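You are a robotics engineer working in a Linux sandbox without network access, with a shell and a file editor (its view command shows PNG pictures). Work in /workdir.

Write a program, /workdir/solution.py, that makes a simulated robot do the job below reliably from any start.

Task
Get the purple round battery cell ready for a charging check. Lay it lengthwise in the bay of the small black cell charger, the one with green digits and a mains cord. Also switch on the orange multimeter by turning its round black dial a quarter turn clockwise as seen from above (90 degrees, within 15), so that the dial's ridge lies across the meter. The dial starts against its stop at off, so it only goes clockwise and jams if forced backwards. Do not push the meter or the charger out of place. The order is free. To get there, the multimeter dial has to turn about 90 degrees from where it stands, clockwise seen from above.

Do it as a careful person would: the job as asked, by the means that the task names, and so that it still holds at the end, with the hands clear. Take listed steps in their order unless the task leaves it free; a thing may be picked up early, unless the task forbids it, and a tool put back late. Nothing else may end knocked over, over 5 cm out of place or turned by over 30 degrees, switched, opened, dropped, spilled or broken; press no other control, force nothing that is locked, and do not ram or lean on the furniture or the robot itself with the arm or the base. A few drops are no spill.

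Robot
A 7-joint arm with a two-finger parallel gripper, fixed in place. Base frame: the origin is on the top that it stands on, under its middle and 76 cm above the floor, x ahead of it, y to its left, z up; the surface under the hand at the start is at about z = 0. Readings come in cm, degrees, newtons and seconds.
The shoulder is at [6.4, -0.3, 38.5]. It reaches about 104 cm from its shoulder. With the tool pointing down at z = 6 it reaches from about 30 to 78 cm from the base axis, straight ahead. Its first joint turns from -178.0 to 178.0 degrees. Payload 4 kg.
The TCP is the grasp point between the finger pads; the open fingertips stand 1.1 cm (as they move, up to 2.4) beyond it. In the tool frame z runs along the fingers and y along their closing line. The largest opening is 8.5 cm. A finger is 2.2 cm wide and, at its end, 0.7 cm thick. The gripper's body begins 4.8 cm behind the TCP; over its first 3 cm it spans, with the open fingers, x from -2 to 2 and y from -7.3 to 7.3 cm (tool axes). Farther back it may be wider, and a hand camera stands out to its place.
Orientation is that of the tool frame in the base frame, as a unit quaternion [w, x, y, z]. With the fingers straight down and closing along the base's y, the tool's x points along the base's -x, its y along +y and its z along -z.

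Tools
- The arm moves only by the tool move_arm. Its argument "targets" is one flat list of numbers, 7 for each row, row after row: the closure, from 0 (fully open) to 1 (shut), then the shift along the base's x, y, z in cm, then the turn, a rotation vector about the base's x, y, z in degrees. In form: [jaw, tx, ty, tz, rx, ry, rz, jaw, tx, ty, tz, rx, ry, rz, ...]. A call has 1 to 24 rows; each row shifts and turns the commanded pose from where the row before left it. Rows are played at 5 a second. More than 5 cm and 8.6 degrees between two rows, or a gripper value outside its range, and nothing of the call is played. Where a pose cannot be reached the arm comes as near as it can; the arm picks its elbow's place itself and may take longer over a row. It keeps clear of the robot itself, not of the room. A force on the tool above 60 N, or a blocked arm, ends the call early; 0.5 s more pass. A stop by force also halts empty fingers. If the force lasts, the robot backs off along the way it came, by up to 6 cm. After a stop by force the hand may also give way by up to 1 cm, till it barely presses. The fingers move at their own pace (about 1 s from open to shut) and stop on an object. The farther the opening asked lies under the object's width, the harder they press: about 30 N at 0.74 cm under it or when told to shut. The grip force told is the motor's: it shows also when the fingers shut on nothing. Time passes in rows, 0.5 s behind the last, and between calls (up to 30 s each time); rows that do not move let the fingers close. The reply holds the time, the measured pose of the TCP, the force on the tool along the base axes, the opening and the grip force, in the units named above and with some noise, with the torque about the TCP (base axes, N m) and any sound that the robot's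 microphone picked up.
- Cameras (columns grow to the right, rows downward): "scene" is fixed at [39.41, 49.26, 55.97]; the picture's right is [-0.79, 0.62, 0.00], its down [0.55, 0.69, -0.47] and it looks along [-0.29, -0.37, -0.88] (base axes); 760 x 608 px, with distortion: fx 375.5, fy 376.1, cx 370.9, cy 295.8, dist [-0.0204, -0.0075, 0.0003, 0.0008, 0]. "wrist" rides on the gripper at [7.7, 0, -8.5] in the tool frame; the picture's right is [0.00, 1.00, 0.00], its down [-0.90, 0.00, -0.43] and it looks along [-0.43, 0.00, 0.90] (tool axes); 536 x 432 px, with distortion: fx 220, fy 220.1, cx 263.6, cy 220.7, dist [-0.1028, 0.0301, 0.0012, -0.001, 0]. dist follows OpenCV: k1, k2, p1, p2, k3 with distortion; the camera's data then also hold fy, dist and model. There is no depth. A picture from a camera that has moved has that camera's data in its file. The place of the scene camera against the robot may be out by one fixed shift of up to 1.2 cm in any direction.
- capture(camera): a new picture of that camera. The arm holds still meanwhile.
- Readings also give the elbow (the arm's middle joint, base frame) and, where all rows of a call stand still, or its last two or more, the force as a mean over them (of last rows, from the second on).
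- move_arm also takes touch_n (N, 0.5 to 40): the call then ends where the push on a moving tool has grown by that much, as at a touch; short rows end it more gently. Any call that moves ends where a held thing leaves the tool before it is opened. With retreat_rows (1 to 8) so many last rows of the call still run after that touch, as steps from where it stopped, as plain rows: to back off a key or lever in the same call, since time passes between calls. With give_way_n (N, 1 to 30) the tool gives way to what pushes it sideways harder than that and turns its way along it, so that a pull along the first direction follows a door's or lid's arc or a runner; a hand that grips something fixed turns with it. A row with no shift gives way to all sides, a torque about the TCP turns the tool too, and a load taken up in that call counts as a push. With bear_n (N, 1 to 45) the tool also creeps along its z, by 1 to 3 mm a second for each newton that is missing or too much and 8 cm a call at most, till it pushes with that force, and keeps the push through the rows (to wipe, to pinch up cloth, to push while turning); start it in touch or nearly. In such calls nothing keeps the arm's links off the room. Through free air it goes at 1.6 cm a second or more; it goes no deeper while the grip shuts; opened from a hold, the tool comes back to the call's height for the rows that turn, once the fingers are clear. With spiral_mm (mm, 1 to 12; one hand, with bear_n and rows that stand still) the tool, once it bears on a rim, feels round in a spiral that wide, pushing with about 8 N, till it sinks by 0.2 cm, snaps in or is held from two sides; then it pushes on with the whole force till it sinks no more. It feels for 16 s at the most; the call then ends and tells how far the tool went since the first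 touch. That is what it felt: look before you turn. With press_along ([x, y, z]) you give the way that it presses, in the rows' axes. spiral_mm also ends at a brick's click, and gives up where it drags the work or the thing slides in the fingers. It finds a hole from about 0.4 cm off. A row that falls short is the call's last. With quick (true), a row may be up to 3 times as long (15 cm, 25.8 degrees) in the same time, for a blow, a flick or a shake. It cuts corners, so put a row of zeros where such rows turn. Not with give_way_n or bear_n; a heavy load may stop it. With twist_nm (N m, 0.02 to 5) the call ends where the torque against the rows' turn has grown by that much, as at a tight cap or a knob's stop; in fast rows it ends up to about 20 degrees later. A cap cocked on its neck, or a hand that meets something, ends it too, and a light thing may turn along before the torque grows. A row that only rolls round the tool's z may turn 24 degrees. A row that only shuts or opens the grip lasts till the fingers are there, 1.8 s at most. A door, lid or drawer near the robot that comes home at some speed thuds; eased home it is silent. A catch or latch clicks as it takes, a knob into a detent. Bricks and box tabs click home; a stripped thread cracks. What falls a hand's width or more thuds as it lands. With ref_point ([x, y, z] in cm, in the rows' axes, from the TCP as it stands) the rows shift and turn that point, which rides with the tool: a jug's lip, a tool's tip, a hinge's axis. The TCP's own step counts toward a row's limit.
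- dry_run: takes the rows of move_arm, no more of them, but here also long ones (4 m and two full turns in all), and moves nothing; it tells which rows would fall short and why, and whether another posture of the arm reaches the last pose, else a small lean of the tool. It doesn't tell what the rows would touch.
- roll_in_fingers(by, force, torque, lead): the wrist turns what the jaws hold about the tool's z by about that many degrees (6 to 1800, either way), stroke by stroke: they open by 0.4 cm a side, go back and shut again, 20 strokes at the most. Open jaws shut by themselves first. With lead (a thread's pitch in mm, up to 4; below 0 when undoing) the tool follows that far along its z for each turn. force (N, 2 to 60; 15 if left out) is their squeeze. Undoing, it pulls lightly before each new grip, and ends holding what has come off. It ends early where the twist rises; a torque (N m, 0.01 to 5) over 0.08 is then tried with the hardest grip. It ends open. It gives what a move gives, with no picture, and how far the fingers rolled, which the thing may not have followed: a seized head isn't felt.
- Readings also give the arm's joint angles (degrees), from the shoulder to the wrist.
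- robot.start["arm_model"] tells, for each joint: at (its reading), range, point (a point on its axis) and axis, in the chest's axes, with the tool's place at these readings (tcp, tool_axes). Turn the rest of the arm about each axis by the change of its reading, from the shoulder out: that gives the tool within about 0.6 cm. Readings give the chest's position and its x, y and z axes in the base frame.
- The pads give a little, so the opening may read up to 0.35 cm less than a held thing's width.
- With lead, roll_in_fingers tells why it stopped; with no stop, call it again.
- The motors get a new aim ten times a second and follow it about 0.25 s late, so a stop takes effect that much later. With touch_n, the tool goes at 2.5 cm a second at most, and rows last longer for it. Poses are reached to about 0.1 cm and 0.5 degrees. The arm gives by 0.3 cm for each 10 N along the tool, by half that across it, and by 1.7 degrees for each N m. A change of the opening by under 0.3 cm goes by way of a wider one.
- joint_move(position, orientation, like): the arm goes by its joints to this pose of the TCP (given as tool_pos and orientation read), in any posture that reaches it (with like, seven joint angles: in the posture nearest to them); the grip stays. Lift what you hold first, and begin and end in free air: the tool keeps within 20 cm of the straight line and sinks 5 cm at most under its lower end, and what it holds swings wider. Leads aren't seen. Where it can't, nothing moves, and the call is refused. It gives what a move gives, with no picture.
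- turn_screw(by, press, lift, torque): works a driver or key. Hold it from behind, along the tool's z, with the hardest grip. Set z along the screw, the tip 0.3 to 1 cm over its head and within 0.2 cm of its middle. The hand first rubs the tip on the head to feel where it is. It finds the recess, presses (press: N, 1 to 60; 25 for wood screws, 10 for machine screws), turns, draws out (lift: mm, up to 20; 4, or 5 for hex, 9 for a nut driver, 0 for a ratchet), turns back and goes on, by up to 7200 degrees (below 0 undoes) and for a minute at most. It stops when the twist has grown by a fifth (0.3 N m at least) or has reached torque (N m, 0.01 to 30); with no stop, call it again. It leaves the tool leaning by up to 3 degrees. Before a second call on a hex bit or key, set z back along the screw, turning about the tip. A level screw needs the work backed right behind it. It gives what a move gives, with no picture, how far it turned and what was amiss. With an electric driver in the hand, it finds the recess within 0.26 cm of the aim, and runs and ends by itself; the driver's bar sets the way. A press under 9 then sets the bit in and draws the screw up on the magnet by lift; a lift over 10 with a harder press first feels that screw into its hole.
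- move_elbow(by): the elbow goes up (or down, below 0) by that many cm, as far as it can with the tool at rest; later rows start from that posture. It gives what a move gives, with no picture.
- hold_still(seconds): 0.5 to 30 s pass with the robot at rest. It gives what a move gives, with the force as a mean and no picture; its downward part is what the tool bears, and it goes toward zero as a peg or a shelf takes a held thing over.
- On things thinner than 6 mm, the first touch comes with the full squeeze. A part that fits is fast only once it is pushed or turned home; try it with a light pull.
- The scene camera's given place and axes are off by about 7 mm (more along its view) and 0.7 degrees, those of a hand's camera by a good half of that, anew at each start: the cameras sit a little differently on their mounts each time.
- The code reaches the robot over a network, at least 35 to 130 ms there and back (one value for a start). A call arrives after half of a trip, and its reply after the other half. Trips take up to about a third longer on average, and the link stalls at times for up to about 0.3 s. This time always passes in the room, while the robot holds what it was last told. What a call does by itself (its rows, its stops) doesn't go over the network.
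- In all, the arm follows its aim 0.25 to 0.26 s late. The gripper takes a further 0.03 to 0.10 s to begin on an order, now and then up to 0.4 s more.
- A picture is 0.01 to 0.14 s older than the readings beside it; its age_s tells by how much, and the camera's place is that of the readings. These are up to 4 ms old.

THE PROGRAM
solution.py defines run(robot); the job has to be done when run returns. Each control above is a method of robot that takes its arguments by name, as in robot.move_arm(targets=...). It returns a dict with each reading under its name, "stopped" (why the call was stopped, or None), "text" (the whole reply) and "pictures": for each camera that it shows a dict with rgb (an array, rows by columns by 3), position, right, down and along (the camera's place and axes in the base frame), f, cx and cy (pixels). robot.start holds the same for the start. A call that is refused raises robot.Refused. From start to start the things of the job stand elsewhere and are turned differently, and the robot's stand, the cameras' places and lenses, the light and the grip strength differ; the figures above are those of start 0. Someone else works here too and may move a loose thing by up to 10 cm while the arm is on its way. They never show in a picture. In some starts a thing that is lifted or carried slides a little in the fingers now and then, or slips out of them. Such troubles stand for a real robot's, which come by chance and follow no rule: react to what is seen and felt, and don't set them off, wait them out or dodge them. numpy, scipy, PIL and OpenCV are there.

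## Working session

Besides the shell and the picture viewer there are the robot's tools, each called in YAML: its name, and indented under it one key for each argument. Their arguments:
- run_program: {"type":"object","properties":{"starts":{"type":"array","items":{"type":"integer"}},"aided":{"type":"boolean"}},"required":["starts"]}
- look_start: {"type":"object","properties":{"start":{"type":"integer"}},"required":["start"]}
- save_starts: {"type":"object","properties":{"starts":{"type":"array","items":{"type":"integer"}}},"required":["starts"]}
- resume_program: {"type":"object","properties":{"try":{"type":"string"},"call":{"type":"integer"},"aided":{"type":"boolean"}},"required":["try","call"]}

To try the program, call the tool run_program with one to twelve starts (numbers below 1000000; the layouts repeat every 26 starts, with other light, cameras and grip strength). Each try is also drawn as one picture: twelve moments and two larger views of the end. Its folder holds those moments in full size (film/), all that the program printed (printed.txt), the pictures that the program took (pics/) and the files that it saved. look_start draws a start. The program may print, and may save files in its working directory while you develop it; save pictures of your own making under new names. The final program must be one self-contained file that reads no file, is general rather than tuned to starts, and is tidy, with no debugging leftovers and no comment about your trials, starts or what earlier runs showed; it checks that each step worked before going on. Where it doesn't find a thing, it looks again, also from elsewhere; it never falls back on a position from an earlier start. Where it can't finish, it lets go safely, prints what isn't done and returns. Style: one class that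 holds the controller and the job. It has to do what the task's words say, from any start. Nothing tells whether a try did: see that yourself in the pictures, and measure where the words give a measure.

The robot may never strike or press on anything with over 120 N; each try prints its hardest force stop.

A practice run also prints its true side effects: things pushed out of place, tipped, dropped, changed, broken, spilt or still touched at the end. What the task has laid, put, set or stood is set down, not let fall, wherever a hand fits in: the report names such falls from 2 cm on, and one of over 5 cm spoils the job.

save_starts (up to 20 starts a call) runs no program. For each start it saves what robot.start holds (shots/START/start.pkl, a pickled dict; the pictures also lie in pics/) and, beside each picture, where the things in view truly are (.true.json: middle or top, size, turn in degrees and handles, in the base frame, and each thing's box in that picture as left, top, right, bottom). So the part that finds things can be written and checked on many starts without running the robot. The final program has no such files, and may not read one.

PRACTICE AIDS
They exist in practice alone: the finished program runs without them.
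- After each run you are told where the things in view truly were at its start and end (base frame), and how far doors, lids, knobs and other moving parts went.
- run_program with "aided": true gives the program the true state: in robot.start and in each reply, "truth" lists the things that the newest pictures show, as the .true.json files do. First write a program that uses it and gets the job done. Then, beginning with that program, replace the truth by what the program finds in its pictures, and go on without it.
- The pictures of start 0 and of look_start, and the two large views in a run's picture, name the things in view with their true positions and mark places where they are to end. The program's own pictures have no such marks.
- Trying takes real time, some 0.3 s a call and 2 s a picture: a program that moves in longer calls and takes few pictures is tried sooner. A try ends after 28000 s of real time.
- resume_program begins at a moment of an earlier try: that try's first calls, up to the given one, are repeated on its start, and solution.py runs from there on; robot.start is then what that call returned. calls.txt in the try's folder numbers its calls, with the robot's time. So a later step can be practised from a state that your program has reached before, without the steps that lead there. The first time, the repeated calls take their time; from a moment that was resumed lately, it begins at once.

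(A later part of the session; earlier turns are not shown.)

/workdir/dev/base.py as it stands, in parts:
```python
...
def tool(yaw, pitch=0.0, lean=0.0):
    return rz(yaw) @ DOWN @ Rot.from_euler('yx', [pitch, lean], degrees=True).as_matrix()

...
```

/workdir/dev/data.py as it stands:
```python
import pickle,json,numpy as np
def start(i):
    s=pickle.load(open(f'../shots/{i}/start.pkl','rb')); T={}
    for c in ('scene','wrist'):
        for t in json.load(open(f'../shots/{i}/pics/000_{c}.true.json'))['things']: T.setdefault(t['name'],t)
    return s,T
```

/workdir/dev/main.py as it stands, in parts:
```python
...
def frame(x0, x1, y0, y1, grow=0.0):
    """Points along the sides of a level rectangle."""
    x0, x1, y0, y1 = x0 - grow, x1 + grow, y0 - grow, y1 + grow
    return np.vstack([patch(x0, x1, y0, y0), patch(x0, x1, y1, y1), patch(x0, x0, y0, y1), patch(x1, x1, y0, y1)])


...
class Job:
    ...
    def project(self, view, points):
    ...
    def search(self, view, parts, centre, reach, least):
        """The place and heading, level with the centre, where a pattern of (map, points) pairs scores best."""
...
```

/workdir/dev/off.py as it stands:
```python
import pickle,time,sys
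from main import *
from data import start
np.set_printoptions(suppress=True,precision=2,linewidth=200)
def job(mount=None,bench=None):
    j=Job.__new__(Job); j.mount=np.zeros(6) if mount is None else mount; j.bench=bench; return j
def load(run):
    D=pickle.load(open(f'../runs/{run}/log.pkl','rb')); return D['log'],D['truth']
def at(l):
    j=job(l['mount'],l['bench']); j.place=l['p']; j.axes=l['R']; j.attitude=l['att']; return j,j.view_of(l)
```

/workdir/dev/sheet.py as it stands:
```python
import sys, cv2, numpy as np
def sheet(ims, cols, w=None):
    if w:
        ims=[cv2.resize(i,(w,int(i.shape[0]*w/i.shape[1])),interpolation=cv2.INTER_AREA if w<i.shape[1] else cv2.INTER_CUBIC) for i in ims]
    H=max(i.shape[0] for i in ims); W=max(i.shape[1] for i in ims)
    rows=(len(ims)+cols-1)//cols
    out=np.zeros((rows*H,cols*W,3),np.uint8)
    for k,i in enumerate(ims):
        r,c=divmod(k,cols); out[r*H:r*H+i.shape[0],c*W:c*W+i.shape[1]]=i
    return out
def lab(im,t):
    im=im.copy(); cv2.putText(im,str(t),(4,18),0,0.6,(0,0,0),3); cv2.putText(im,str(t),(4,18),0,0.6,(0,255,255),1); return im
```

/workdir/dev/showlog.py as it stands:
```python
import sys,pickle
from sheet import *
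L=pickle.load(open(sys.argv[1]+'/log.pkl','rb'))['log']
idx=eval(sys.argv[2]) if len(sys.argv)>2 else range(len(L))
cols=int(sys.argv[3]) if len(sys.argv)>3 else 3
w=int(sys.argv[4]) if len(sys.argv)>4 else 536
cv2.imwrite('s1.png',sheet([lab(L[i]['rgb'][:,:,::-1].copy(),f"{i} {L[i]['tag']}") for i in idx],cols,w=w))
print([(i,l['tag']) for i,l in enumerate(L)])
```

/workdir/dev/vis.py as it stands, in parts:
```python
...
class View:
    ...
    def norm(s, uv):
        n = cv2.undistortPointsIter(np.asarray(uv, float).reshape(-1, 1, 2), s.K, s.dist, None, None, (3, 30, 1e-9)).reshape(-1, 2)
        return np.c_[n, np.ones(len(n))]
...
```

run_program:
  starts: [0,1,2,3,4,6,7]
  aided: true

```text
start 0: the program ran to its end; ended at 120 s after 63 calls; force stops 0; side effects: none; picture: runs/015_start0/film.png
truly, at the start (base frame, cm): round cell middle [47.4, 28.2, 0.9], turned -13.0 degrees; cell charger bay top [29.5, 58.1, 1.0], turned 90.0 degrees; multimeter dial middle [52.9, 16.0, 2.9], turned to -0.0 degrees (shut 0.0, open 180.0); top left small parts cabinet drawer middle [39.4, 60.7, 21.5], slid to 0.0 (shut 0.0, open 12.5); top second small parts cabinet drawer middle [46.3, 60.7, 21.5], slid to 0.0 (shut 0.0, open 12.5); second left small parts cabinet drawer middle [39.4, 60.7, 15.2], slid to 0.0 (shut 0.0, open 12.5); second second small parts cabinet drawer middle [46.3, 60.7, 15.2], slid to 0.0 (shut 0.0, open 12.5); top third small parts cabinet drawer middle [53.3, 60.7, 21.5], slid to 0.0 (shut 0.0, open 12.5); soldering station middle [21.0, 42.0, 4.0], turned 90.0 degrees; soldering heat dial middle [27.7, 43.5, 2.4], turned to -100.0 degrees (shut -100.0, open 100.0); soldering station switch middle [28.0, 38.6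, 1.5], turned to -22.0 degrees (shut -22.0, open 22.0); third left small parts cabinet drawer middle [39.4, 60.7, 8.9], slid to 0.0 (shut 0.0, open 12.5); soldering iron cord middle [33.5, 35.5, 0.5]; second third small parts cabinet drawer middle [53.3, 60.7, 15.2], slid to 0.0 (shut 0.0, open 12.5); third second small parts cabinet drawer middle [46.3, 60.7, 8.9], slid to 0.0 (shut 0.0, open 12.5); top right small parts cabinet drawer middle [60.2, 60.7, 21.5], slid to 0.0 (shut 0.0, open 12.5)
truly, at the end (base frame, cm): round cell middle [29.4, 58.3, 1.9], turned -90.0 degrees; cell charger bay top [29.5, 58.2, 1.0], turned 90.0 degrees; multimeter dial middle [52.9, 15.9, 2.9], turned to 89.5 degrees (shut 0.0, open 180.0); test lead plug middle [56.8, 15.9, 2.6], turned 90.0 degrees; test lead plug middle [56.8, 17.6, 2.6], turned 90.0 degrees; multimeter middle [52.0, 15.9, 1.3], turned 90.0 degrees; alcohol spray trigger middle [19.0, -3.1, 18.0], turned to -0.0 degrees (shut 0.0, open 20.0); test probe middle [49.0, 2.0, 0.5], turned 180.0 degrees; flux brush middle [33.5, 3.0, 0.5], turned 94.0 degrees; toothbrush middle [38.0, 1.0, 0.8], turned 98.0 degrees; soldering iron middle [25.0, 21.4, 2.5], turned -90.0 degrees; alcohol spray middle [19.0, 0.0, 11.2], turned 90.0 degrees; test probe middle [49.0, -5.0, 0.5], turned 180.0 degrees; soldering iron stand middle [25.0, 20.0, 1.9], turned -90.0 degrees; soldering iron cord middle [33.5, 35.5, 0.5]; soldering station switch middle [28.0, 38.6, 1.5], turned to -22.0 degrees (shut -22.0, open 22.0)
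truly, parts that move: multimeter dial turns from 0 (shut) to 180 (open) degrees: -0 at the start, -1 to 89.8 on the way, 89.5 at the end; top left small parts cabinet drawer slides from 0 (shut) to 125 (open) mm: 0 at the start, 0 to 0 on the way, 0 at the end; top second small parts cabinet drawer slides from 0 (shut) to 125 (open) mm: 0 at the start, 0 to 0 on the way, 0 at the end; second left small parts cabinet drawer slides from 0 (shut) to 125 (open) mm: 0 at the start, 0 to 0 on the way, 0 at the end; second second small parts cabinet drawer slides from 0 (shut) to 125 (open) mm: 0 at the start, 0 to 0 on the way, 0 at the end; top third small parts cabinet drawer slides from 0 (shut) to 125 (open) mm: 0 at the start, 0 to 0 on the way, 0 at the end; soldering heat dial turns from -100 (shut) to 100 (open) degrees: -100 at the start, -100 to -100 on the way, -100 at the end; soldering station switch turns from -22 (shut) to 22 (open) degrees: -22 at the start, -22 to -22 on the way, -22 at the end
Done: the meter is on and the cell lies in the charger.

start 1: the program ran to its end; ended at 232 s after 131 calls; force stops 0; side effects: none; picture: runs/015_start1/film.png
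truly, at the start (base frame, cm): round cell middle [44.9, 21.1, 0.9], turned 127.0 degrees; cell charger bay top [29.5, 53.1, 1.0], turned 90.0 degrees; multimeter dial middle [52.9, 11.0, 2.9], turned to -0.0 degrees (shut 0.0, open 180.0); top left small parts cabinet drawer middle [39.4, 55.7, 21.5], slid to 0.0 (shut 0.0, open 12.5); top second small parts cabinet drawer middle [46.3, 55.7, 21.5], slid to 0.0 (shut 0.0, open 12.5); second left small parts cabinet drawer middle [39.4, 55.7, 15.2], slid to 0.0 (shut 0.0, open 12.5); top third small parts cabinet drawer middle [53.3, 55.7, 21.5], slid to 0.0 (shut 0.0, open 12.5); second second small parts cabinet drawer middle [46.3, 55.7, 15.2], slid to 0.0 (shut 0.0, open 12.5); second third small parts cabinet drawer middle [53.3, 55.7, 15.2], slid to 0.0 (shut 0.0, open 12.5); third left small parts cabinet drawer middle [39.4, 55.7, 8.9], slid to 0.0 (shut 0.0, open 12.5); soldering heat dial middle [27.7, 38.5, 2.4], turned to -100.0 degrees (shut -100.0, open 100.0); soldering iron cord middle [33.5, 30.5, 0.5]; soldering station switch middle [28.0, 33.6, 1.5], turned to -22.0 degrees (shut -22.0, open 22.0); third second small parts cabinet drawer middle [46.3, 55.7, 8.9], slid to 0.0 (shut 0.0, open 12.5); top right small parts cabinet drawer middle [60.2, 55.7, 21.5], slid to 0.0 (shut 0.0, open 12.5); soldering station middle [21.0, 37.0, 4.0], turned 90.0 degrees
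truly, at the end (base frame, cm): round cell middle [29.7, 53.3, 1.9], turned -90.0 degrees; cell charger bay top [29.5, 53.2, 1.0], turned 90.0 degrees; multimeter dial middle [53.0, 11.0, 2.9], turned to 89.7 degrees (shut 0.0, open 180.0); test lead plug middle [56.8, 12.7, 2.6], turned 90.0 degrees; test lead plug middle [56.8, 11.0, 2.6], turned 90.0 degrees; multimeter middle [52.1, 11.0, 1.3], turned 90.0 degrees; soldering iron middle [25.0, 16.4, 2.5], turned -90.0 degrees; test probe middle [49.0, -3.0, 0.5], turned 180.0 degrees; alcohol spray trigger middle [19.0, -8.1, 18.0], turned to -0.0 degrees (shut 0.0, open 20.0); soldering iron cord middle [33.5, 30.5, 0.5]; flux brush middle [33.5, -2.0, 0.5], turned 94.0 degrees; soldering iron stand middle [25.0, 15.0, 1.9], turned -90.0 degrees; toothbrush middle [38.0, -4.0, 0.8], turned 98.0 degrees; soldering station switch middle [28.0, 33.6, 1.5], turned to -22.0 degrees (shut -22.0, open 22.0); alcohol spray middle [19.0, -5.0, 11.2], turned 90.0 degrees; test probe middle [49.0, -10.0, 0.5], turned 180.0 degrees
truly, parts that move: multimeter dial turns from 0 (shut) to 180 (open) degrees: -0 at the start, -0.7 to 90 on the way, 89.7 at the end; top left small parts cabinet drawer slides from 0 (shut) to 125 (open) mm: 0 at the start, 0 to 0 on the way, 0 at the end; top second small parts cabinet drawer slides from 0 (shut) to 125 (open) mm: 0 at the start, 0 to 0 on the way, 0 at the end; second left small parts cabinet drawer slides from 0 (shut) to 125 (open) mm: 0 at the start, 0 to 0 on the way, 0 at the end; top third small parts cabinet drawer slides from 0 (shut) to 125 (open) mm: 0 at the start, 0 to 0 on the way, 0 at the end; second second small parts cabinet drawer slides from 0 (shut) to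 125 (open) mm: 0 at the start, 0 to 0 on the way, 0 at the end; second third small parts cabinet drawer slides from 0 (shut) to 125 (open) mm: 0 at the start, 0 to 0 on the way, 0 at the end; third left small parts cabinet drawer slides from 0 (shut) to 125 (open) mm: 0 at the start, 0 to 0 on the way, 0 at the end
Done: the meter is on and the cell lies in the charger.

start 2: the program ran to its end; ended at 285 s after 225 calls; force stops 0; side effects: none; picture: runs/015_start2/film.png
truly, at the start (base frame, cm): round cell middle [49.2, 15.4, 0.9], turned 21.0 degrees; cell charger bay top [29.5, 48.1, 1.0], turned 90.0 degrees; multimeter dial middle [52.9, 6.0, 2.9], turned to -0.0 degrees (shut 0.0, open 180.0); test probe middle [49.0, -8.0, 0.5], turned -180.0 degrees; test probe middle [49.0, -15.0, 0.5], turned 180.0 degrees; test lead plug middle [56.7, 6.0, 2.6], turned 90.0 degrees; test lead plug middle [56.7, 7.7, 2.6], turned 90.0 degrees; multimeter middle [52.0, 6.0, 1.3], turned 90.0 degrees; toothbrush middle [38.0, -9.0, 0.8], turned 98.0 degrees; test lead middle [63.4, -6.3, -4.6]; tissue scrap middle [45.7, -28.1, 0.2], its own corners [[46.7, -31.4, 0.1], [47.1, -26.7, 0.5], [44.0, -25.7, 0.1], [43.7, -29.3, 0.2]], 100% lying open; alcohol spray trigger middle [19.0, -13.1, 18.0], turned to -0.0 degrees (shut 0.0, open 20.0); flux brush middle [33.5, -7.0, 0.5], turned 94.0 degrees; flat screwdriver middle [46.6, -34.4, 0.7], turned 115.0 degrees; paper tissue middle [52.9, -34.5, 0.2], its own corners [[60.1, -39.7, 0.0], [55.7, -27.8, 0.0], [48.3, -26.1, 0.3], [51.0, -41.1, 0.9]], 100% lying open; bright round cell middle [40.9, -33.6, 2.5], turned 70.0 degrees
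truly, at the end (base frame, cm): round cell middle [33.2, 47.6, 0.9], turned -96.0 degrees; cell charger bay top [29.5, 48.1, 1.0], turned 90.0 degrees; multimeter dial middle [52.8, 6.2, 2.9], turned to 89.9 degrees (shut 0.0, open 180.0); test lead plug middle [56.7, 7.8, 2.6], turned 90.0 degrees; test lead plug middle [56.6, 6.1, 2.6], turned 90.0 degrees; multimeter middle [51.9, 6.2, 1.3], turned 90.0 degrees; soldering iron cord middle [33.4, 25.5, 0.5]; soldering iron middle [25.0, 11.4, 2.5], turned -90.0 degrees; top second small parts cabinet drawer middle [46.3, 50.7, 21.5], slid to 0.0 (shut 0.0, open 12.5); top left small parts cabinet drawer middle [39.4, 50.7, 21.5], slid to 0.0 (shut 0.0, open 12.5); top third small parts cabinet drawer middle [53.3, 50.7, 21.5], slid to 0.0 (shut 0.0, open 12.5); soldering station switch middle [28.0, 28.6, 1.5], turned to -22.0 degrees (shut -22.0, open 22.0); soldering iron stand middle [25.0, 10.0, 1.9], turned -90.0 degrees; second second small parts cabinet drawer middle [46.3, 50.7, 15.2], slid to 0.0 (shut 0.0, open 12.5); soldering heat dial middle [27.7, 33.5, 2.4], turned to -100.0 degrees (shut -100.0, open 100.0); top right small parts cabinet drawer middle [60.2, 50.7, 21.5], slid to 0.0 (shut 0.0, open 12.5)
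truly, parts that move: multimeter dial turns from 0 (shut) to 180 (open) degrees: -0 at the start, -0 to 89.9 on the way, 89.9 at the end; alcohol spray trigger turns from 0 (shut) to 20 (open) degrees: -0 at the start, -0 to -0 on the way, -0 at the end; top second small parts cabinet drawer slides from 0 (shut) to 125 (open) mm: 0 at the start, 0 to 0 on the way, 0 at the end; top left small parts cabinet drawer slides from 0 (shut) to 125 (open) mm: 0 at the start, 0 to 0 on the way, 0 at the end; top third small parts cabinet drawer slides from 0 (shut) to 125 (open) mm: 0 at the start, 0 to 0 on the way, 0 at the end; soldering station switch turns from -22 (shut) to 22 (open) degrees: -22 at the start, -22 to -22 on the way, -22 at the end; soldering heat dial turns from -100 (shut) to 100 (open) degrees: -100 at the start, -100 to -100 on the way, -100 at the end; top right small parts cabinet drawer slides from 0 (shut) to 125 (open) mm: 0 at the start, 0 to 0 on the way, 0 at the end
Not done: the cell is not seated in the charger (the cell could not be grasped).

start 3: the program ran to its end; ended at 180 s after 111 calls; force stops 0; side effects: none; picture: runs/015_start3/film.png
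truly, at the start (base frame, cm): round cell middle [43.7, 17.4, 0.9], turned 92.0 degrees; cell charger bay top [29.5, 53.1, 1.0], turned 90.0 degrees; multimeter dial middle [52.9, 11.0, 2.9], turned to -0.0 degrees (shut 0.0, open 180.0); alcohol spray trigger middle [19.0, -8.1, 18.0], turned to -0.0 degrees (shut 0.0, open 20.0); test probe middle [49.0, -10.0, 0.5], turned 180.0 degrees; test probe middle [49.0, -3.0, 0.5], turned -180.0 degrees; toothbrush middle [38.0, -4.0, 0.8], turned 98.0 degrees; alcohol spray middle [19.0, -5.0, 11.2], turned 90.0 degrees; flux brush middle [33.5, -2.0, 0.5], turned 94.0 degrees; tissue scrap middle [45.7, -23.1, 0.2], its own corners [[46.7, -26.4, 0.1], [47.1, -21.7, 0.5], [44.0, -20.7, 0.1], [43.7, -24.3, 0.2]], 100% lying open; bright round cell middle [40.9, -28.6, 2.5], turned 70.0 degrees; folded bubble wrap middle [35.7, -23.6, 0.8], turned 73.0 degrees; test lead plug middle [56.7, 11.0, 2.6], turned 90.0 degrees; card reader case lid middle [40.8, -27.5, 1.5], turned 117.0 degrees; enamel wire middle [41.9, -29.2, 2.2]; multimeter middle [52.0, 11.0, 1.3], turned 90.0 degrees
truly, at the end (base frame, cm): round cell middle [29.6, 53.3, 1.9], turned -90.0 degrees; cell charger bay top [29.5, 53.2, 1.0], turned 90.0 degrees; multimeter dial middle [52.9, 11.0, 2.9], turned to 89.9 degrees (shut 0.0, open 180.0); test lead plug middle [56.8, 12.7, 2.6], turned 90.0 degrees; test lead plug middle [56.8, 11.0, 2.6], turned 90.0 degrees; multimeter middle [52.0, 11.0, 1.3], turned 90.0 degrees; soldering iron middle [25.0, 16.4, 2.5], turned -90.0 degrees; soldering iron cord middle [33.4, 30.5, 0.5]; alcohol spray trigger middle [19.0, -8.1, 18.0], turned to -0.0 degrees (shut 0.0, open 20.0); test probe middle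 [49.0, -3.0, 0.5], turned 180.0 degrees; flux brush middle [33.5, -2.0, 0.5], turned 94.0 degrees; soldering iron stand middle [25.0, 15.0, 1.9], turned -90.0 degrees; toothbrush middle [38.0, -4.0, 0.8], turned 98.0 degrees; alcohol spray middle [19.0, -5.0, 11.2], turned 90.0 degrees; top second small parts cabinet drawer middle [46.3, 55.7, 21.5], slid to 0.0 (shut 0.0, open 12.5); test probe middle [49.0, -10.0, 0.5], turned 180.0 degrees
truly, parts that move: multimeter dial turns from 0 (shut) to 180 (open) degrees: -0 at the start, -0.1 to 89.9 on the way, 89.9 at the end; alcohol spray trigger turns from 0 (shut) to 20 (open) degrees: -0 at the start, -0 to -0 on the way, -0 at the end; soldering station switch turns from -22 (shut) to 22 (open) degrees: -22 at the start, -22 to -22 on the way, -22 at the end; top second small parts cabinet drawer slides from 0 (shut) to 125 (open) mm: 0 at the start, 0 to 0 on the way, 0 at the end; top left small parts cabinet drawer slides from 0 (shut) to 125 (open) mm: 0 at the start, 0 to 0 on the way, 0 at the end; second left small parts cabinet drawer slides from 0 (shut) to 125 (open) mm: 0 at the start, 0 to 0 on the way, 0 at the end; soldering heat dial turns from -100 (shut) to 100 (open) degrees: -100 at the start, -100 to -100 on the way, -100 at the end; second second small parts cabinet drawer slides from 0 (shut) to 125 (open) mm: 0 at the start, 0 to 0 on the way, 0 at the end
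Done: the meter is on and the cell lies in the charger.

start 4: the program ran to its end; ended at 198 s after 126 calls; force stops 0; side effects: none; picture: runs/015_start4/film.png
truly, at the start (base frame, cm): round cell middle [49.7, 13.2, 0.9], turned -156.0 degrees; cell charger bay top [29.5, 48.1, 1.0], turned 90.0 degrees; multimeter dial middle [52.9, 6.0, 2.9], turned to -0.0 degrees (shut 0.0, open 180.0); test probe middle [49.0, -15.0, 0.5], turned 180.0 degrees; test probe middle [49.0, -8.0, 0.5], turned -180.0 degrees; toothbrush middle [38.0, -9.0, 0.8], turned 98.0 degrees; test lead plug middle [56.7, 6.0, 2.6], turned 90.0 degrees; tissue scrap middle [45.7, -28.1, 0.2], its own corners [[46.7, -31.4, 0.1], [47.1, -26.7, 0.5], [44.0, -25.7, 0.1], [43.7, -29.3, 0.2]], 100% lying open; test lead plug middle [56.7, 7.7, 2.6], turned 90.0 degrees; multimeter middle [52.0, 6.0, 1.3], turned 90.0 degrees; flux brush middle [33.5, -7.0, 0.5], turned 94.0 degrees; flat screwdriver middle [46.6, -34.4, 0.7], turned 115.0 degrees; bright round cell middle [40.9, -33.6, 2.5], turned 70.0 degrees; card reader case lid middle [40.8, -32.5, 1.5], turned 117.0 degrees; enamel wire middle [42.0, -34.2, 2.2]; paper tissue middle [52.9, -34.5, 0.2], its own corners [[60.1, -39.7, 0.0], [55.7, -27.8, 0.0], [48.3, -26.1, 0.3], [51.0, -41.1, 0.9]], 100% lying open
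truly, at the end (base frame, cm): round cell middle [29.4, 48.2, 1.9], turned -91.0 degrees; cell charger bay top [29.3, 48.1, 1.0], turned 89.0 degrees; multimeter dial middle [52.9, 5.9, 2.9], turned to 89.4 degrees (shut 0.0, open 180.0); test lead plug middle [56.7, 7.6, 2.6], turned 90.0 degrees; test lead plug middle [56.7, 5.9, 2.6], turned 90.0 degrees; multimeter middle [52.0, 5.9, 1.3], turned 90.0 degrees; soldering iron cord middle [33.7, 24.7, 0.6]; soldering iron middle [25.0, 11.4, 2.5], turned -90.0 degrees; top second small parts cabinet drawer middle [46.3, 50.7, 21.5], slid to 0.0 (shut 0.0, open 12.5); top left small parts cabinet drawer middle [39.4, 50.7, 21.5], slid to 0.0 (shut 0.0, open 12.5); top third small parts cabinet drawer middle [53.3, 50.7, 21.5], slid to 0.0 (shut 0.0, open 12.5); soldering iron stand middle [25.0, 10.0, 1.9], turned -90.0 degrees; soldering heat dial middle [28.5, 32.7, 2.4], turned to -100.0 degrees (shut -100.0, open 100.0); second second small parts cabinet drawer middle [46.3, 50.7, 15.2], slid to 0.0 (shut 0.0, open 12.5); top right small parts cabinet drawer middle [60.2, 50.7, 21.5], slid to 0.0 (shut 0.0, open 12.5); second left small parts cabinet drawer middle [39.4, 50.7, 15.2], slid to 0.0 (shut 0.0, open 12.5)
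truly, parts that move: multimeter dial turns from 0 (shut) to 180 (open) degrees: -0 at the start, -0.7 to 89.8 on the way, 89.4 at the end; top second small parts cabinet drawer slides from 0 (shut) to 125 (open) mm: 0 at the start, 0 to 0 on the way, 0 at the end; top left small parts cabinet drawer slides from 0 (shut) to 125 (open) mm: 0 at the start, 0 to 0 on the way, 0 at the end; top third small parts cabinet drawer slides from 0 (shut) to 125 (open) mm: 0 at the start, 0 to 0 on the way, 0 at the end; soldering station switch turns from -22 (shut) to 22 (open) degrees: -22 at the start, -22 to -22 on the way, -22 at the end; soldering heat dial turns from -100 (shut) to 100 (open) degrees: -100 at the start, -100 to -100 on the way, -100 at the end; top right small parts cabinet drawer slides from 0 (shut) to 125 (open) mm: 0 at the start, 0 to 0 on the way, 0 at the end; second second small parts cabinet drawer slides from 0 (shut) to 125 (open) mm: 0 at the start, 0 to 0 on the way, 0 at the end
Done: the meter is on and the cell lies in the charger.

start 6: the program ran to its end; ended at 114 s after 55 calls; force stops 1, the hardest at 60 N; side effects: none; picture: runs/015_start6/film.png
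truly, at the start (base frame, cm): round cell middle [60.4, 18.1, 0.9], turned 178.0 degrees; cell charger bay top [29.5, 53.1, 1.0], turned 90.0 degrees; multimeter dial middle [52.9, 11.0, 2.9], turned to -0.0 degrees (shut 0.0, open 180.0); top left small parts cabinet drawer middle [39.4, 55.7, 21.5], slid to 0.0 (shut 0.0, open 12.5); top second small parts cabinet drawer middle [46.3, 55.7, 21.5], slid to 0.0 (shut 0.0, open 12.5); second left small parts cabinet drawer middle [39.4, 55.7, 15.2], slid to 0.0 (shut 0.0, open 12.5); soldering station middle [21.0, 37.0, 4.0], turned 90.0 degrees; second second small parts cabinet drawer middle [46.3, 55.7, 15.2], slid to 0.0 (shut 0.0, open 12.5); top third small parts cabinet drawer middle [53.3, 55.7, 21.5], slid to 0.0 (shut 0.0, open 12.5); soldering heat dial middle [27.7, 38.5, 2.4], turned to -100.0 degrees (shut -100.0, open 100.0); third left small parts cabinet drawer middle [39.4, 55.7, 8.9], slid to 0.0 (shut 0.0, open 12.5); soldering iron cord middle [33.4, 30.5, 0.5]; second third small parts cabinet drawer middle [53.3, 55.7, 15.2], slid to 0.0 (shut 0.0, open 12.5); third second small parts cabinet drawer middle [46.3, 55.7, 8.9], slid to 0.0 (shut 0.0, open 12.5); cell charger middle [29.5, 51.5, 1.3], turned 0.0 degrees; soldering iron middle [25.0, 16.4, 2.5], turned -90.0 degrees
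truly, at the end (base frame, cm): round cell middle [46.6, 31.3, 0.9], turned -1.0 degrees; cell charger bay top [29.5, 53.1, 1.0], turned 90.0 degrees; multimeter dial middle [52.9, 11.1, 2.9], turned to 90.2 degrees (shut 0.0, open 180.0); test lead plug middle [56.7, 12.8, 2.6], turned 90.0 degrees; test lead plug middle [56.7, 11.1, 2.6], turned 90.0 degrees; multimeter middle [52.0, 11.1, 1.3], turned 90.0 degrees; soldering iron middle [25.0, 16.4, 2.5], turned -90.0 degrees; alcohol spray trigger middle [19.0, -8.1, 18.0], turned to -0.0 degrees (shut 0.0, open 20.0); test probe middle [49.0, -3.0, 0.5], turned 180.0 degrees; soldering iron cord middle [33.4, 30.5, 0.5]; flux brush middle [33.5, -2.0, 0.5], turned 94.0 degrees; soldering iron stand middle [25.0, 15.0, 1.9], turned -90.0 degrees; toothbrush middle [38.0, -4.0, 0.8], turned 98.0 degrees; alcohol spray middle [19.0, -5.0, 11.2], turned 90.0 degrees; test probe middle [49.0, -10.0, 0.5], turned 180.0 degrees; top second small parts cabinet drawer middle [46.3, 55.7, 21.5], slid to 0.0 (shut 0.0, open 12.5)
truly, parts that move: multimeter dial turns from 0 (shut) to 180 (open) degrees: -0 at the start, -0.5 to 90.2 on the way, 90.2 at the end; top left small parts cabinet drawer slides from 0 (shut) to 125 (open) mm: 0 at the start, 0 to 0 on the way, 0 at the end; top second small parts cabinet drawer slides from 0 (shut) to 125 (open) mm: 0 at the start, 0 to 0 on the way, 0 at the end; second left small parts cabinet drawer slides from 0 (shut) to 125 (open) mm: 0 at the start, 0 to 0 on the way, 0 at the end; second second small parts cabinet drawer slides from 0 (shut) to 125 (open) mm: 0 at the start, 0 to 0 on the way, 0 at the end; top third small parts cabinet drawer slides from 0 (shut)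 to 125 (open) mm: 0 at the start, 0 to 0 on the way, 0 at the end; soldering heat dial turns from -100 (shut) to 100 (open) degrees: -100 at the start, -100 to -100 on the way, -100 at the end; third left small parts cabinet drawer slides from 0 (shut) to 125 (open) mm: 0 at the start, 0 to 0 on the way, -0 at the end
Not done: the cell is not seated in the charger (the arm was stopped on its way).

start 7: the program ran to its end; ended at 166 s after 101 calls; force stops 0; side effects: none; picture: runs/015_start7/film.png
truly, at the start (base frame, cm): round cell middle [60.3, 25.8, 0.9], turned -19.0 degrees; cell charger bay top [29.5, 58.1, 1.0], turned 90.0 degrees; multimeter dial middle [52.9, 16.0, 2.9], turned to -0.0 degrees (shut 0.0, open 180.0); soldering station middle [21.0, 42.0, 4.0], turned 90.0 degrees; top left small parts cabinet drawer middle [39.4, 60.7, 21.5], slid to 0.0 (shut 0.0, open 12.5); soldering heat dial middle [27.7, 43.5, 2.4], turned to -100.0 degrees (shut -100.0, open 100.0); second left small parts cabinet drawer middle [39.4, 60.7, 15.2], slid to 0.0 (shut 0.0, open 12.5); soldering iron middle [25.0, 21.4, 2.5], turned -90.0 degrees; top second small parts cabinet drawer middle [46.3, 60.7, 21.5], slid to 0.0 (shut 0.0, open 12.5); soldering station plug middle [18.0, 68.8, 7.0], turned 0.0 degrees; soldering station cord middle [17.3, 58.7, 0.7]; soldering iron cord middle [33.5, 35.5, 0.5]; cell charger middle [29.5, 56.5, 1.3], turned 0.0 degrees; third left small parts cabinet drawer middle [39.4, 60.7, 8.9], slid to 0.0 (shut 0.0, open 12.5); cell charger plug middle [29.5, 68.8, 7.0], turned 0.0 degrees; second second small parts cabinet drawer middle [46.3, 60.7, 15.2], slid to 0.0 (shut 0.0, open 12.5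)
truly, at the end (base frame, cm): round cell middle [29.5, 58.3, 1.9], turned -90.0 degrees; cell charger bay top [29.5, 58.2, 1.0], turned 90.0 degrees; multimeter dial middle [52.9, 16.2, 2.9], turned to 89.9 degrees (shut 0.0, open 180.0); test lead plug middle [56.7, 16.2, 2.6], turned 90.0 degrees; test lead plug middle [56.8, 17.9, 2.6], turned 90.0 degrees; multimeter middle [52.0, 16.2, 1.3], turned 90.0 degrees; alcohol spray trigger middle [19.0, -3.1, 18.0], turned to -0.0 degrees (shut 0.0, open 20.0); test probe middle [49.0, 2.0, 0.5], turned 180.0 degrees; flux brush middle [33.5, 3.0, 0.5], turned 94.0 degrees; toothbrush middle [38.0, 1.0, 0.8], turned 98.0 degrees; soldering iron middle [25.0, 21.4, 2.5], turned -90.0 degrees; alcohol spray middle [19.0, 0.0, 11.2], turned 90.0 degrees; test probe middle [49.0, -5.0, 0.5], turned 180.0 degrees; soldering iron stand middle [25.0, 20.0, 1.9], turned -90.0 degrees; soldering iron cord middle [33.5, 35.5, 0.5]; test lead middle [63.5, 3.7, -4.7]
truly, parts that move: multimeter dial turns from 0 (shut) to 180 (open) degrees: -0 at the start, -0 to 89.9 on the way, 89.9 at the end; top left small parts cabinet drawer slides from 0 (shut) to 125 (open) mm: 0 at the start, 0 to 0 on the way, 0 at the end; soldering heat dial turns from -100 (shut) to 100 (open) degrees: -100 at the start, -100 to -100 on the way, -100 at the end; second left small parts cabinet drawer slides from 0 (shut) to 125 (open) mm: 0 at the start, 0 to 0 on the way, 0 at the end; top second small parts cabinet drawer slides from 0 (shut) to 125 (open) mm: 0 at the start, 0 to 0 on the way, 0 at the end; third left small parts cabinet drawer slides from 0 (shut) to 125 (open) mm: 0 at the start, 0 to 0 on the way, 0 at the end; second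 second small parts cabinet drawer slides from 0 (shut) to 125 (open) mm: 0 at the start, 0 to 0 on the way, 0 at the end; alcohol spray trigger turns from 0 (shut) to 20 (open) degrees: -0 at the start, -0 to -0 on the way, -0 at the end
Done: the meter is on and the cell lies in the charger.
```

```bash
cd /workdir/dev; cat > brief.py <<'EOF'
import sys,re
t=open(f'/workdir/runs/{sys.argv[1]}/log.txt').read().split('\n')
a=int(sys.argv[2]) if len(sys.argv)>2 else None; b=int(sys.argv[3]) if len(sys.argv)>3 else 9999
on=False; n=0
import numpy as np
for l in t:
    m=re.match(r'#(\d+)',l)
    if m: n=int(m.group(1))
    if l.startswith('SCENARIO') and a is None or a is not None and n>=a: on=True
    if not on or n>b: continue
    if ' move_' in l:
        F=np.linalg.norm(eval(re.search(r'F (\[.*?\])',l).group(1)))
        if 'touch_n' in l or 'STOP' in l or F>3.5 or 'heard' in l or '-v' in sys.argv:
            l=re.sub(r' t [\d.]+| j7 \S+|move_ |stopped in | the force on the tool|\{.touch_n.: |\}','',l); print(l.replace(', ',',').replace('changed by as much as was ask',''))
    elif 'capture' in l: print(re.sub(r' tool.*|capture ','',l).replace(', ',','))
    elif 'fit_cell' in l: print('  fit',' '.join(re.findall(r'place=(\[.*?\])',l)+re.findall(r'heading=(\S+)',l)+re.findall(r'contrast=(\[.*?\])',l)).replace(', ',',') or None)
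    elif 'spot_cell' in l:
        if 'None' in l: print('  spot None')
    elif 'fit_charger' in l or 'find_cell' in l: pass
    else: print(' ',l.strip().replace(', ',',').replace('.0',''))
EOF
python brief.py 015_start2 | head -60 | paste -sd'|' | tr -s ' '; echo; python brief.py 015_start4 | paste -sd'|' | tr -s ' '
```

```text
 SCENARIO (31,53,3.3,0,-26)|#53 pic9 [33.2,47.6,0.9] -96.0 135| best_way [-90,0.5,0,-26]|#60 pic10 [33.2,47.6,0.9] -96.0 135| fit [33.24,47.63,0.88] 82.88 [0.33,0.27]|#64 n=24 4 [30.24,35.24,18.59] F [0.4,0.1,0.8] w 8.01 0.2 |#65 n=24 4 [30.75,35.08,17.19] F [0.0,-0.7,0.2] w 8.01 0.0 |#66 n=24 4 [31.31,34.93,15.91] F [0.1,0.3,-0.5] w 8.01 0.0 |#67 n=5 4 [31.78,34.74,14.88] F [-0.7,0.3,0.4] w 8.01 0.1 | close_on_cell False| best_way [-90,0.5,0,-26]|#72 pic11 [33.2,47.6,0.9] -96.0 135| spot None|#74 pic12 [33.2,47.6,0.9] -96.0 135| spot None|#76 pic13 [33.2,47.6,0.9] -96.0 135| spot None|#80 pic14 [33.2,47.6,0.9] -96.0 135| best_way [-90,0,0,-26]|#85 pic15 [33.2,47.6,0.9] -96.0 135| spot None|#87 pic16 [33.2,47.6,0.9] -96.0 135| spot None|#88 pic17 [33.2,47.6,0.9] -96.0 135| spot None|#91 pic18 [33.2,47.6,0.9] -96.0 135| best_way [90,0,0,36]|#95 pic19 [33.2,47.6,0.9] -96.0 135| fit [33.23,47.71,0.88] 84.36 [0.18,0.36]| best_way [-90,0.5,0,-26]|#100 pic20 [33.2,47.6,0.9] -96.0 135| fit None|#103 pic21 [33.2,47.6,0.9] -96.0 135| best_way [-90,0,0,-26]|#107 pic22 [33.2,47.6,0.9] -96.0 135| fit None|#109 pic23 [33.2,47.6,0.9] -96.0 135| best_way [-90,0.5,0,-36]|#113 pic24 [33.2,47.6,0.9] -96.0 135| fit None|#116 pic25 [33.2,47.6,0.9] -96.0 135| best_way [-90,0,0,-36]|#120 pic26 [33.2,47.6,0.9] -96.0 135| fit None|#123 pic27 [33.2,47.6,0.9] -96.0 135| best_way [-90,0,0,-36]|#126 pic28 [33.2,47.6,0.9] -96.0 135| fit None|#129 pic29 [33.2,47.6,0.9] -96.0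 135| best_way [-90,0.5,0,-36]|#133 pic30 [33.2,47.6,0.9] -96.0 135| fit None|#136 pic31 [33.2,47.6,0.9] -96.0 135| best_way [-90,0.5,0,-36]|#140 pic32 [33.2,47.6,0.9] -96.0 135| fit None|#143 pic33 [33.2,47.6,0.9] -96.0 135| best_way [-90,0.5,0,-36]|#147 pic34 [33.2,47.6,0.9] -96.0 135| fit None

 SCENARIO (30.5,42,7,0,-10)|#49 pic10 [35.1,37.3,0.9] -71.0 135| best_way [0,0,0,-26]|#53 pic11 [35.1,37.3,0.9] -71.0 135| fit [34.89,37.36,0.88] 108.78 [0.32,0.28]|#56 n=15 4 [35.17,36.42,2.87] F [-0.3,0.6,0.7] w 2.91 0.0 |#57 pic12 [35.1,37.3,0.9] -71.0 135| fit [34.86,37.42,0.88] 108.66 [0.21,0.4]| close_on_cell True| pick_cell False| set_cell_down None|#62 pic13 [34.9,35.7,0.9] -55.0 180| best_way [0,0,0,-14]|#66 pic14 [34.9,35.7,0.9] -55.0 180| fit [34.74,35.73,0.88] 125.03 [0.34,0.31]|#68 n=14 4 [34.95,35.43,2.7] F [0.6,0.2,0.1] w 2.87 0.0 |#69 pic15 [34.9,35.7,0.9] -55.0 180| fit [34.75,35.77,0.88] 124.94 [0.32,0.44]| close_on_cell True| pick_cell False|#74 n=24 3 [46.78,24.79,2.78] F [-1.1,-0.8,0.1] w 1.75 44.5 STOP row 24: cell [0.03,0.05,1.83]| set_cell_down None|#78 pic16 [46.5,25.1,0.9] -55.0 180| best_way [0,0,0,0]|#82 pic17 [46.5,25.1,0.9] -55.0 180| fit [46.39,25.12,0.88] 125.19 [0.36,0.3]| plus_sign 0.55|#84 n=14 4 [46.29,25.08,2.7] F [-0.4,0.1,-0.3] w 2.95 0.1 |#85 pic18 [46.5,25.1,0.9] -55.0 180| fit [46.39,25.15,0.88] 125.25 [0.27,0.36]| close_on_cell True| pick_cell True| carry_to_bay False|#90 pic19 [47.1,25.6,0.9] -55.0 135| best_way [0,0,0,0]|#94 pic20 [47.1,25.6,0.9] -55.0 135| fit [46.98,25.63,0.88] 124.88 [0.4,0.34]| plus_sign 0.57|#96 n=14 4 [46.88,25.68,2.66] F [0.4,0.2,0.5] w 2.86 0.0 |#97 pic21 [47.1,25.6,0.9] -55.0 135| fit [46.96,25.64,0.88] 124.67 [0.27,0.38]| close_on_cell True| pick_cell True|#102 pic22 [35.9,25.9,5.6] -90.0 135| fit [35.82,25.93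,5.65] -89.48 [0.26,0.46]| carry_to_bay True|#106 pic23 [29.1,48.1,5.5] -90.0 145| fit [29.0,48.14,5.56] -90.11 [0.21,0.42]|#109 pic24 [29.5,48.2,4.0] -90.0 145| fit [29.33,48.24,4.04] -89.78 [0.2,0.39]|#110 n=23 8 [29.13,48.23,4.5] F [0.3,-0.8,1.5] w 1.73 43.7 STOP row 17: cell [0.04,0.03,1.72]| lower_into_bay None|#114 pic25 [29.2,48.2,2.8] -90.0 145|#115 pic26 [29.2,48.2,2.8] -90.0 145| fit [29.09,48.2,3.04] 88.76 [0.32,0.38]| cell_in_bay True|#119 n=21 10 [28.72,48.09,5.11] F [-0.3,0.2,1.5] w 0.0 34.7 STOP row 20: | press_cell -03|#123 pic27 [29.4,48.2,1.9] -91.0 140| fit [29.25,48.3,2.06] 88.20 [0.34,0.34]| cell_in_bay True| seat_cell True| 
```

```bash
cd /workdir/dev; grep -n "^#5[0-9] \|^#6[0-9] \|^#7[01] " ../runs/015_start2/log.txt | cut -d: -f2- | cut -c1-130; grep -m3 "fit_charger" ../runs/015_start4/log.txt; grep "^#4[0-9] \|^#5[0-9] \|^#9[89] \|^#10[0-5] \|^#12[4-9] " ../runs/015_start4/log.txt | grep move | cut -c1-110; python showlog.py ../runs/015_start2 "[10,19,20,24]" 4 400 >/dev/null
```

```text
#50 move_ n=8  t 91.3 [30.43, 47.87, 5.09] j7 -45.1 F [-0.1, -0.8, 0.2] w 2.98 0.2  
#51 move_ n=2  t 92.4 [30.43, 47.87, 5.08] j7 -45.1 F [0.1, -0.1, -0.3] w 3.41 0.0  
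#52 move_ n=1  t 93.2 [30.45, 47.86, 7.16] j7 -42.9 F [-0.6, -0.1, -0.2] w 3.41 0.1  
#53 capture pic9 [33.2, 47.6, 0.9] -96.0 135 tool [0.1, 0.31, 6.83]
#54 move_ n=5  t 96.4 [30.38, 47.78, 23.46] j7 -25.5 F [-0.6, -0.9, -0.3] w 3.41 0.1  
#55 move_ n=24  t 101.8 [29.56, 36.76, 23.09] j7 169.1 F [0.8, 0.4, -0.4] w 3.41 0.1  
#56 move_ n=11  t 103.2 [29.31, 35.38, 22.97] j7 175.3 F [0.4, 0.2, 0.8] w 3.41 0.1  
#57 move_ n=9  t 104.0 [29.33, 35.38, 22.99] j7 175.7 F [-0.5, 0.3, 0.4] w 3.41 0.1  
#58 move_ n=9  t 104.8 [29.21, 35.38, 22.89] j7 175.2 F [0.3, -0.2, -0.3] w 3.41 0.2  
#59 move_ n=2  t 106.3 [29.21, 35.39, 22.9] j7 175.2 F [-0.4, -0.2, 0.2] w 8.01 0.1  
#60 capture pic10 [33.2, 47.6, 0.9] -96.0 135 tool [15.75, 10.98, 16.74]
#61 move_ n=8  t 107.7 [29.18, 35.53, 22.69] j7 175.6 F [0.5, -0.4, 0.2] w 8.01 0.1  
#62 move_ n=8  t 108.5 [29.08, 35.58, 22.53] j7 175.3 F [0.2, -0.8, 0.0] w 8.01 0.0  
#63 move_ n=8  t 109.3 [29.01, 35.7, 22.29] j7 175.4 F [0.1, -0.2, -1.0] w 8.01 0.1  
#64 move_ n=24 {'touch_n': 4} t 113.0 [30.24, 35.24, 18.59] j7 175.4 F [0.4, 0.1, 0.8] w 8.01 0.2  
#65 move_ n=24 {'touch_n': 4} t 115.2 [30.75, 35.08, 17.19] j7 175.4 F [0.0, -0.7, 0.2] w 8.01 0.0  
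#66 move_ n=24 {'touch_n': 4} t 117.2 [31.31, 34.93, 15.91] j7 175.7 F [0.1, 0.3, -0.5] w 8.01 0.0  
#67 move_ n=5 {'touch_n': 4} t 118.9 [31.78, 34.74, 14.88] j7 175.6 F [-0.7, 0.3, 0.4] w 8.01 0.1  
#68 move_ n=4  t 119.7 [31.78, 34.75, 14.91] j7 175.6 F [0.2, 0.5, -0.1] w 8.01 0.1  
#69 move_ n=8  t 120.9 [31.68, 34.55, 14.91] j7 175.3 F [-0.3, -0.2, -0.6] w 8.01 0.0  
#70 move_ n=8  t 121.7 [31.58, 34.71, 14.92] j7 175.3 F [0.2, 1.1, -0.9] w 8.01 0.1  
#71 move_ n=8  t 122.5 [31.49, 34.74, 14.8] j7 175.2 F [0.0, 0.1, 1.1] w 8.01 0.1  
    fit_charger {place=[29.36, 42.5, 2.6] heading=90.24 contrast=[0.76, 0.5]} 
    fit_charger {place=[29.34, 42.51, 2.6] heading=89.95 contrast=[0.77, 0.4]} 
    fit_charger {place=[29.34, 42.49, 2.6] heading=89.80 contrast=[0.75, 0.42]} 
#40 move_ n=1  t 82.6 [49.6, 13.31, 2.74] j7 -131.5 F [-0.1, 0.8, 0.2] w 2.89 0.1  
#41 move_ n=2  t 84.0 [49.6, 13.3, 2.73] j7 -131.5 F [-0.2, 0.0, -0.3] w 1.76 43.8   cell [-0.08, -0.04, 1.83]
#42 move_ n=2  t 85.0 [49.72, 13.26, 7.27] j7 -134.6 F [-0.2, -0.6, -1.0] w 1.76 43.9   cell [-0.08, 0.0, 1.87
#43 move_ n=9  t 87.4 [35.77, 26.13, 7.26] j7 -107.7 F [-0.5, 0.4, -0.1] w 1.76 44.1   cell [-0.07, -0.02, 1.7
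#44 move_ n=1  t 88.2 [35.88, 26.15, 8.77] j7 -107.9 F [0.8, -0.2, -0.3] w 1.76 43.9   cell [-0.05, -0.01, 1.8
#45 move_ n=5  t 89.8 [29.94, 37.05, 8.96] j7 -125.9 F [-0.6, 0.5, -0.9] w 1.76 43.9   cell [0.04, -0.04, 1.8]
#46 move_ n=2  t 91.0 [29.92, 37.04, 8.98] j7 -125.9 F [0.3, 0.0, -0.6] w 3.03 0.1  
#47 move_ n=8  t 93.2 [29.92, 37.04, 8.98] j7 -125.9 F [0.9, -0.2, -0.2] w 3.03 0.0  
#48 move_ n=2  t 94.1 [29.92, 37.04, 8.97] j7 -125.9 F [-0.5, -1.0, -0.7] w 3.44 0.0  
#50 move_ n=2  t 96.4 [29.92, 37.04, 8.97] j7 -125.9 F [0.2, -0.2, 0.6] w 2.91 0.1  
#51 move_ n=5  t 98.1 [36.2, 34.07, 8.95] j7 -72.3 F [0.2, -0.1, 0.7] w 2.91 0.1  
#52 move_ n=1  t 99.0 [35.87, 34.03, 7.42] j7 -71.6 F [-0.6, -0.5, 0.7] w 2.91 0.0  
#54 move_ n=1  t 100.5 [35.75, 35.18, 6.02] j7 -71.2 F [0.2, -1.1, 0.6] w 2.91 0.1  
#55 move_ n=1  t 101.2 [35.72, 34.95, 6.03] j7 -71.0 F [0.8, 0.4, -0.1] w 2.91 0.1  
#56 move_ n=15 {'touch_n': 4} t 104.8 [35.17, 36.42, 2.87] j7 -70.3 F [-0.3, 0.6, 0.7] w 2.91 0.0  
#58 move_ n=1  t 106.0 [35.13, 36.58, 2.78] j7 -70.4 F [0.7, -0.4, 0.6] w 2.91 0.0  
#59 move_ n=2  t 107.4 [35.13, 36.58, 2.79] j7 -70.4 F [-0.2, -0.7, -0.8] w 1.75 43.9   cell [0.15, -0.01, 2.0
#98 move_ n=1  t 157.7 [47.0, 25.64, 2.69] j7 -76.8 F [-0.1, 0.3, 0.7] w 2.86 0.0  
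#99 move_ n=2  t 159.1 [47.0, 25.64, 2.69] j7 -76.8 F [-1.2, 0.0, -0.4] w 1.73 43.8   cell [0.02, 0.02, 1.79]
#100 move_ n=2  t 160.2 [47.09, 25.71, 7.31] j7 -77.3 F [0.2, -0.6, -1.2] w 1.73 44.0   cell [0.01, -0.01, 1.8
#101 move_ n=5  t 161.8 [35.89, 25.92, 7.33] j7 -105.0 F [-0.2, 0.0, -0.5] w 1.73 44.1   cell [0.02, -0.01, 1.
#103 move_ n=7  t 164.4 [30.35, 36.98, 9.07] j7 -125.0 F [-0.9, -0.4, -1.1] w 1.73 43.3   cell [0.08, -0.04, 1
#104 move_ n=3  t 165.6 [28.62, 41.0, 8.92] j7 -129.8 F [0.9, 0.7, -0.3] w 1.73 43.8   cell [0.01, 0.03, 1.74]
#105 move_ n=4  t 166.9 [28.82, 48.14, 7.15] j7 -136.8 F [0.5, -0.2, 0.1] w 1.73 44.0   cell [0.04, 0.02, 1.67
#124 move_ n=7  t 192.8 [28.71, 48.32, 34.15] j7 -143.6 F [-0.2, -0.1, -0.5] w 3.4 0.1  
#125 move_ n=12  t 195.9 [45.16, 15.0, 33.93] j7 -19.9 F [0.4, -0.4, 0.3] w 3.4 0.0  
#126 move_ n=2  t 197.7 [45.1, 15.03, 33.93] j7 -20.1 F [-0.7, 0.1, 0.1] w 8.53 0.0  
```

View /workdir/dev/s1.png

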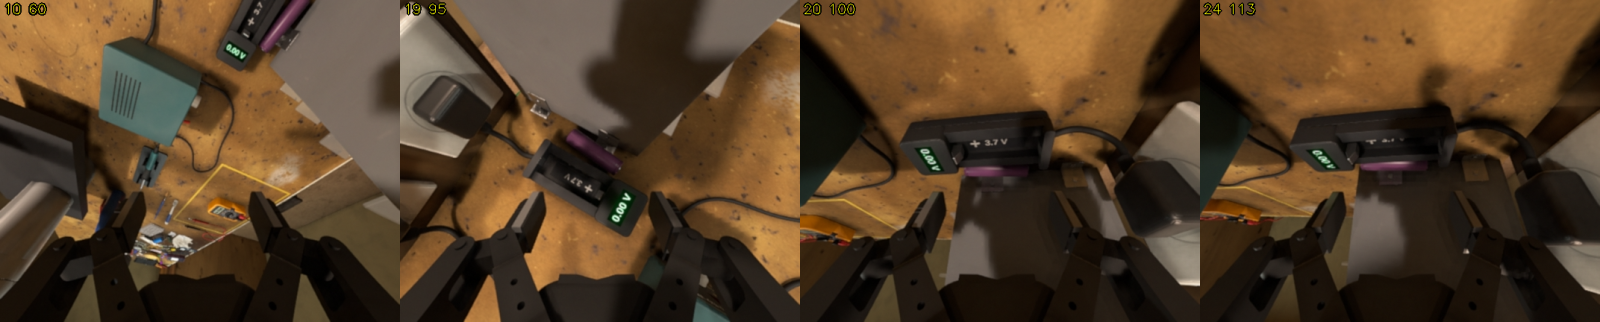

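```bash
cd /workdir/dev; grep "^#6[0-3] " ../runs/015_start4/log.txt | cut -c1-150; python - <<'EOF'
import pickle,cv2,numpy as np
from sheet import *
L=pickle.load(open('../runs/015_start4/log.pkl','rb'))['log']
g=lambda im:(255*(im/255)**0.65).astype(np.uint8)
cv2.imwrite('s1.png',sheet([lab(g(L[i]['rgb'][:,:,::-1]).copy(),f"{i}") for i in (10,11,12,13,14,22)],3,w=500))
EOF
```

```text
#60 move_ n=2  t 108.5 [35.13, 36.41, 7.35] j7 -72.3 F [0.4, 0.3, -0.2] w 1.35 1.3  
#61 move_ n=2  t 110.1 [35.17, 36.38, 7.33] j7 -72.3 F [0.1, -0.3, 0.5] w 3.4 0.0  
#62 capture pic13 [34.9, 35.7, 0.9] -55.0 180 tool [3.32, 0.47, 5.53]
#63 move_ n=2  t 112.3 [35.16, 36.38, 7.33] j7 -72.3 F [-0.2, 0.4, 0.7] w 2.87 0.0  
```

View /workdir/dev/s1.png

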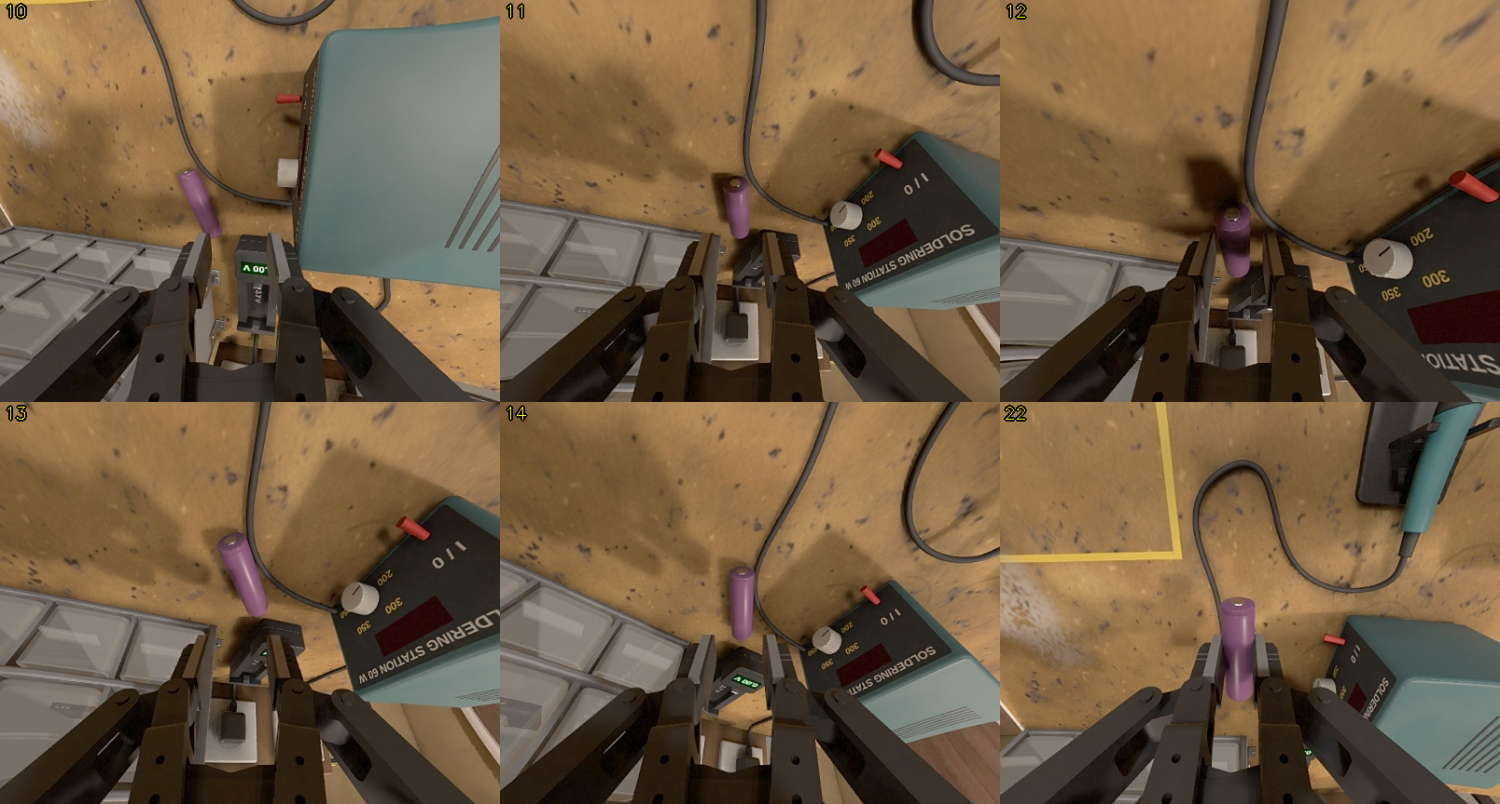

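```bash
cd /workdir/dev; python - <<'EOF'
from off import *
from sheet import *
L,T=load('015_start4')
g=lambda im:(255*(im/255)**0.65).astype(np.uint8)
out=[]
for i in (1,10,11,13,14,22):
    j,v=at(L[i]); j.mount=L[-1]['mount']; im=g(L[i]['rgb'][:,:,::-1]).copy()
    for P,c in ((frame(15,27,26.5,37.5)+[0,0,8],(0,0,255)),(frame(15,27,26.5,37.5),(0,255,0)),(np.array([[28.4,33.5,2.4]]),(255,0,255))):
        for u in j.project(v,P)[::2]: cv2.circle(im,tuple(int(x) for x in u),1 if len(P)>1 else 3,c,-1)
    out.append(lab(im,str(i)))
cv2.imwrite('s1.png',sheet(out,3,w=500))
EOF
```

```text
(no output)
```

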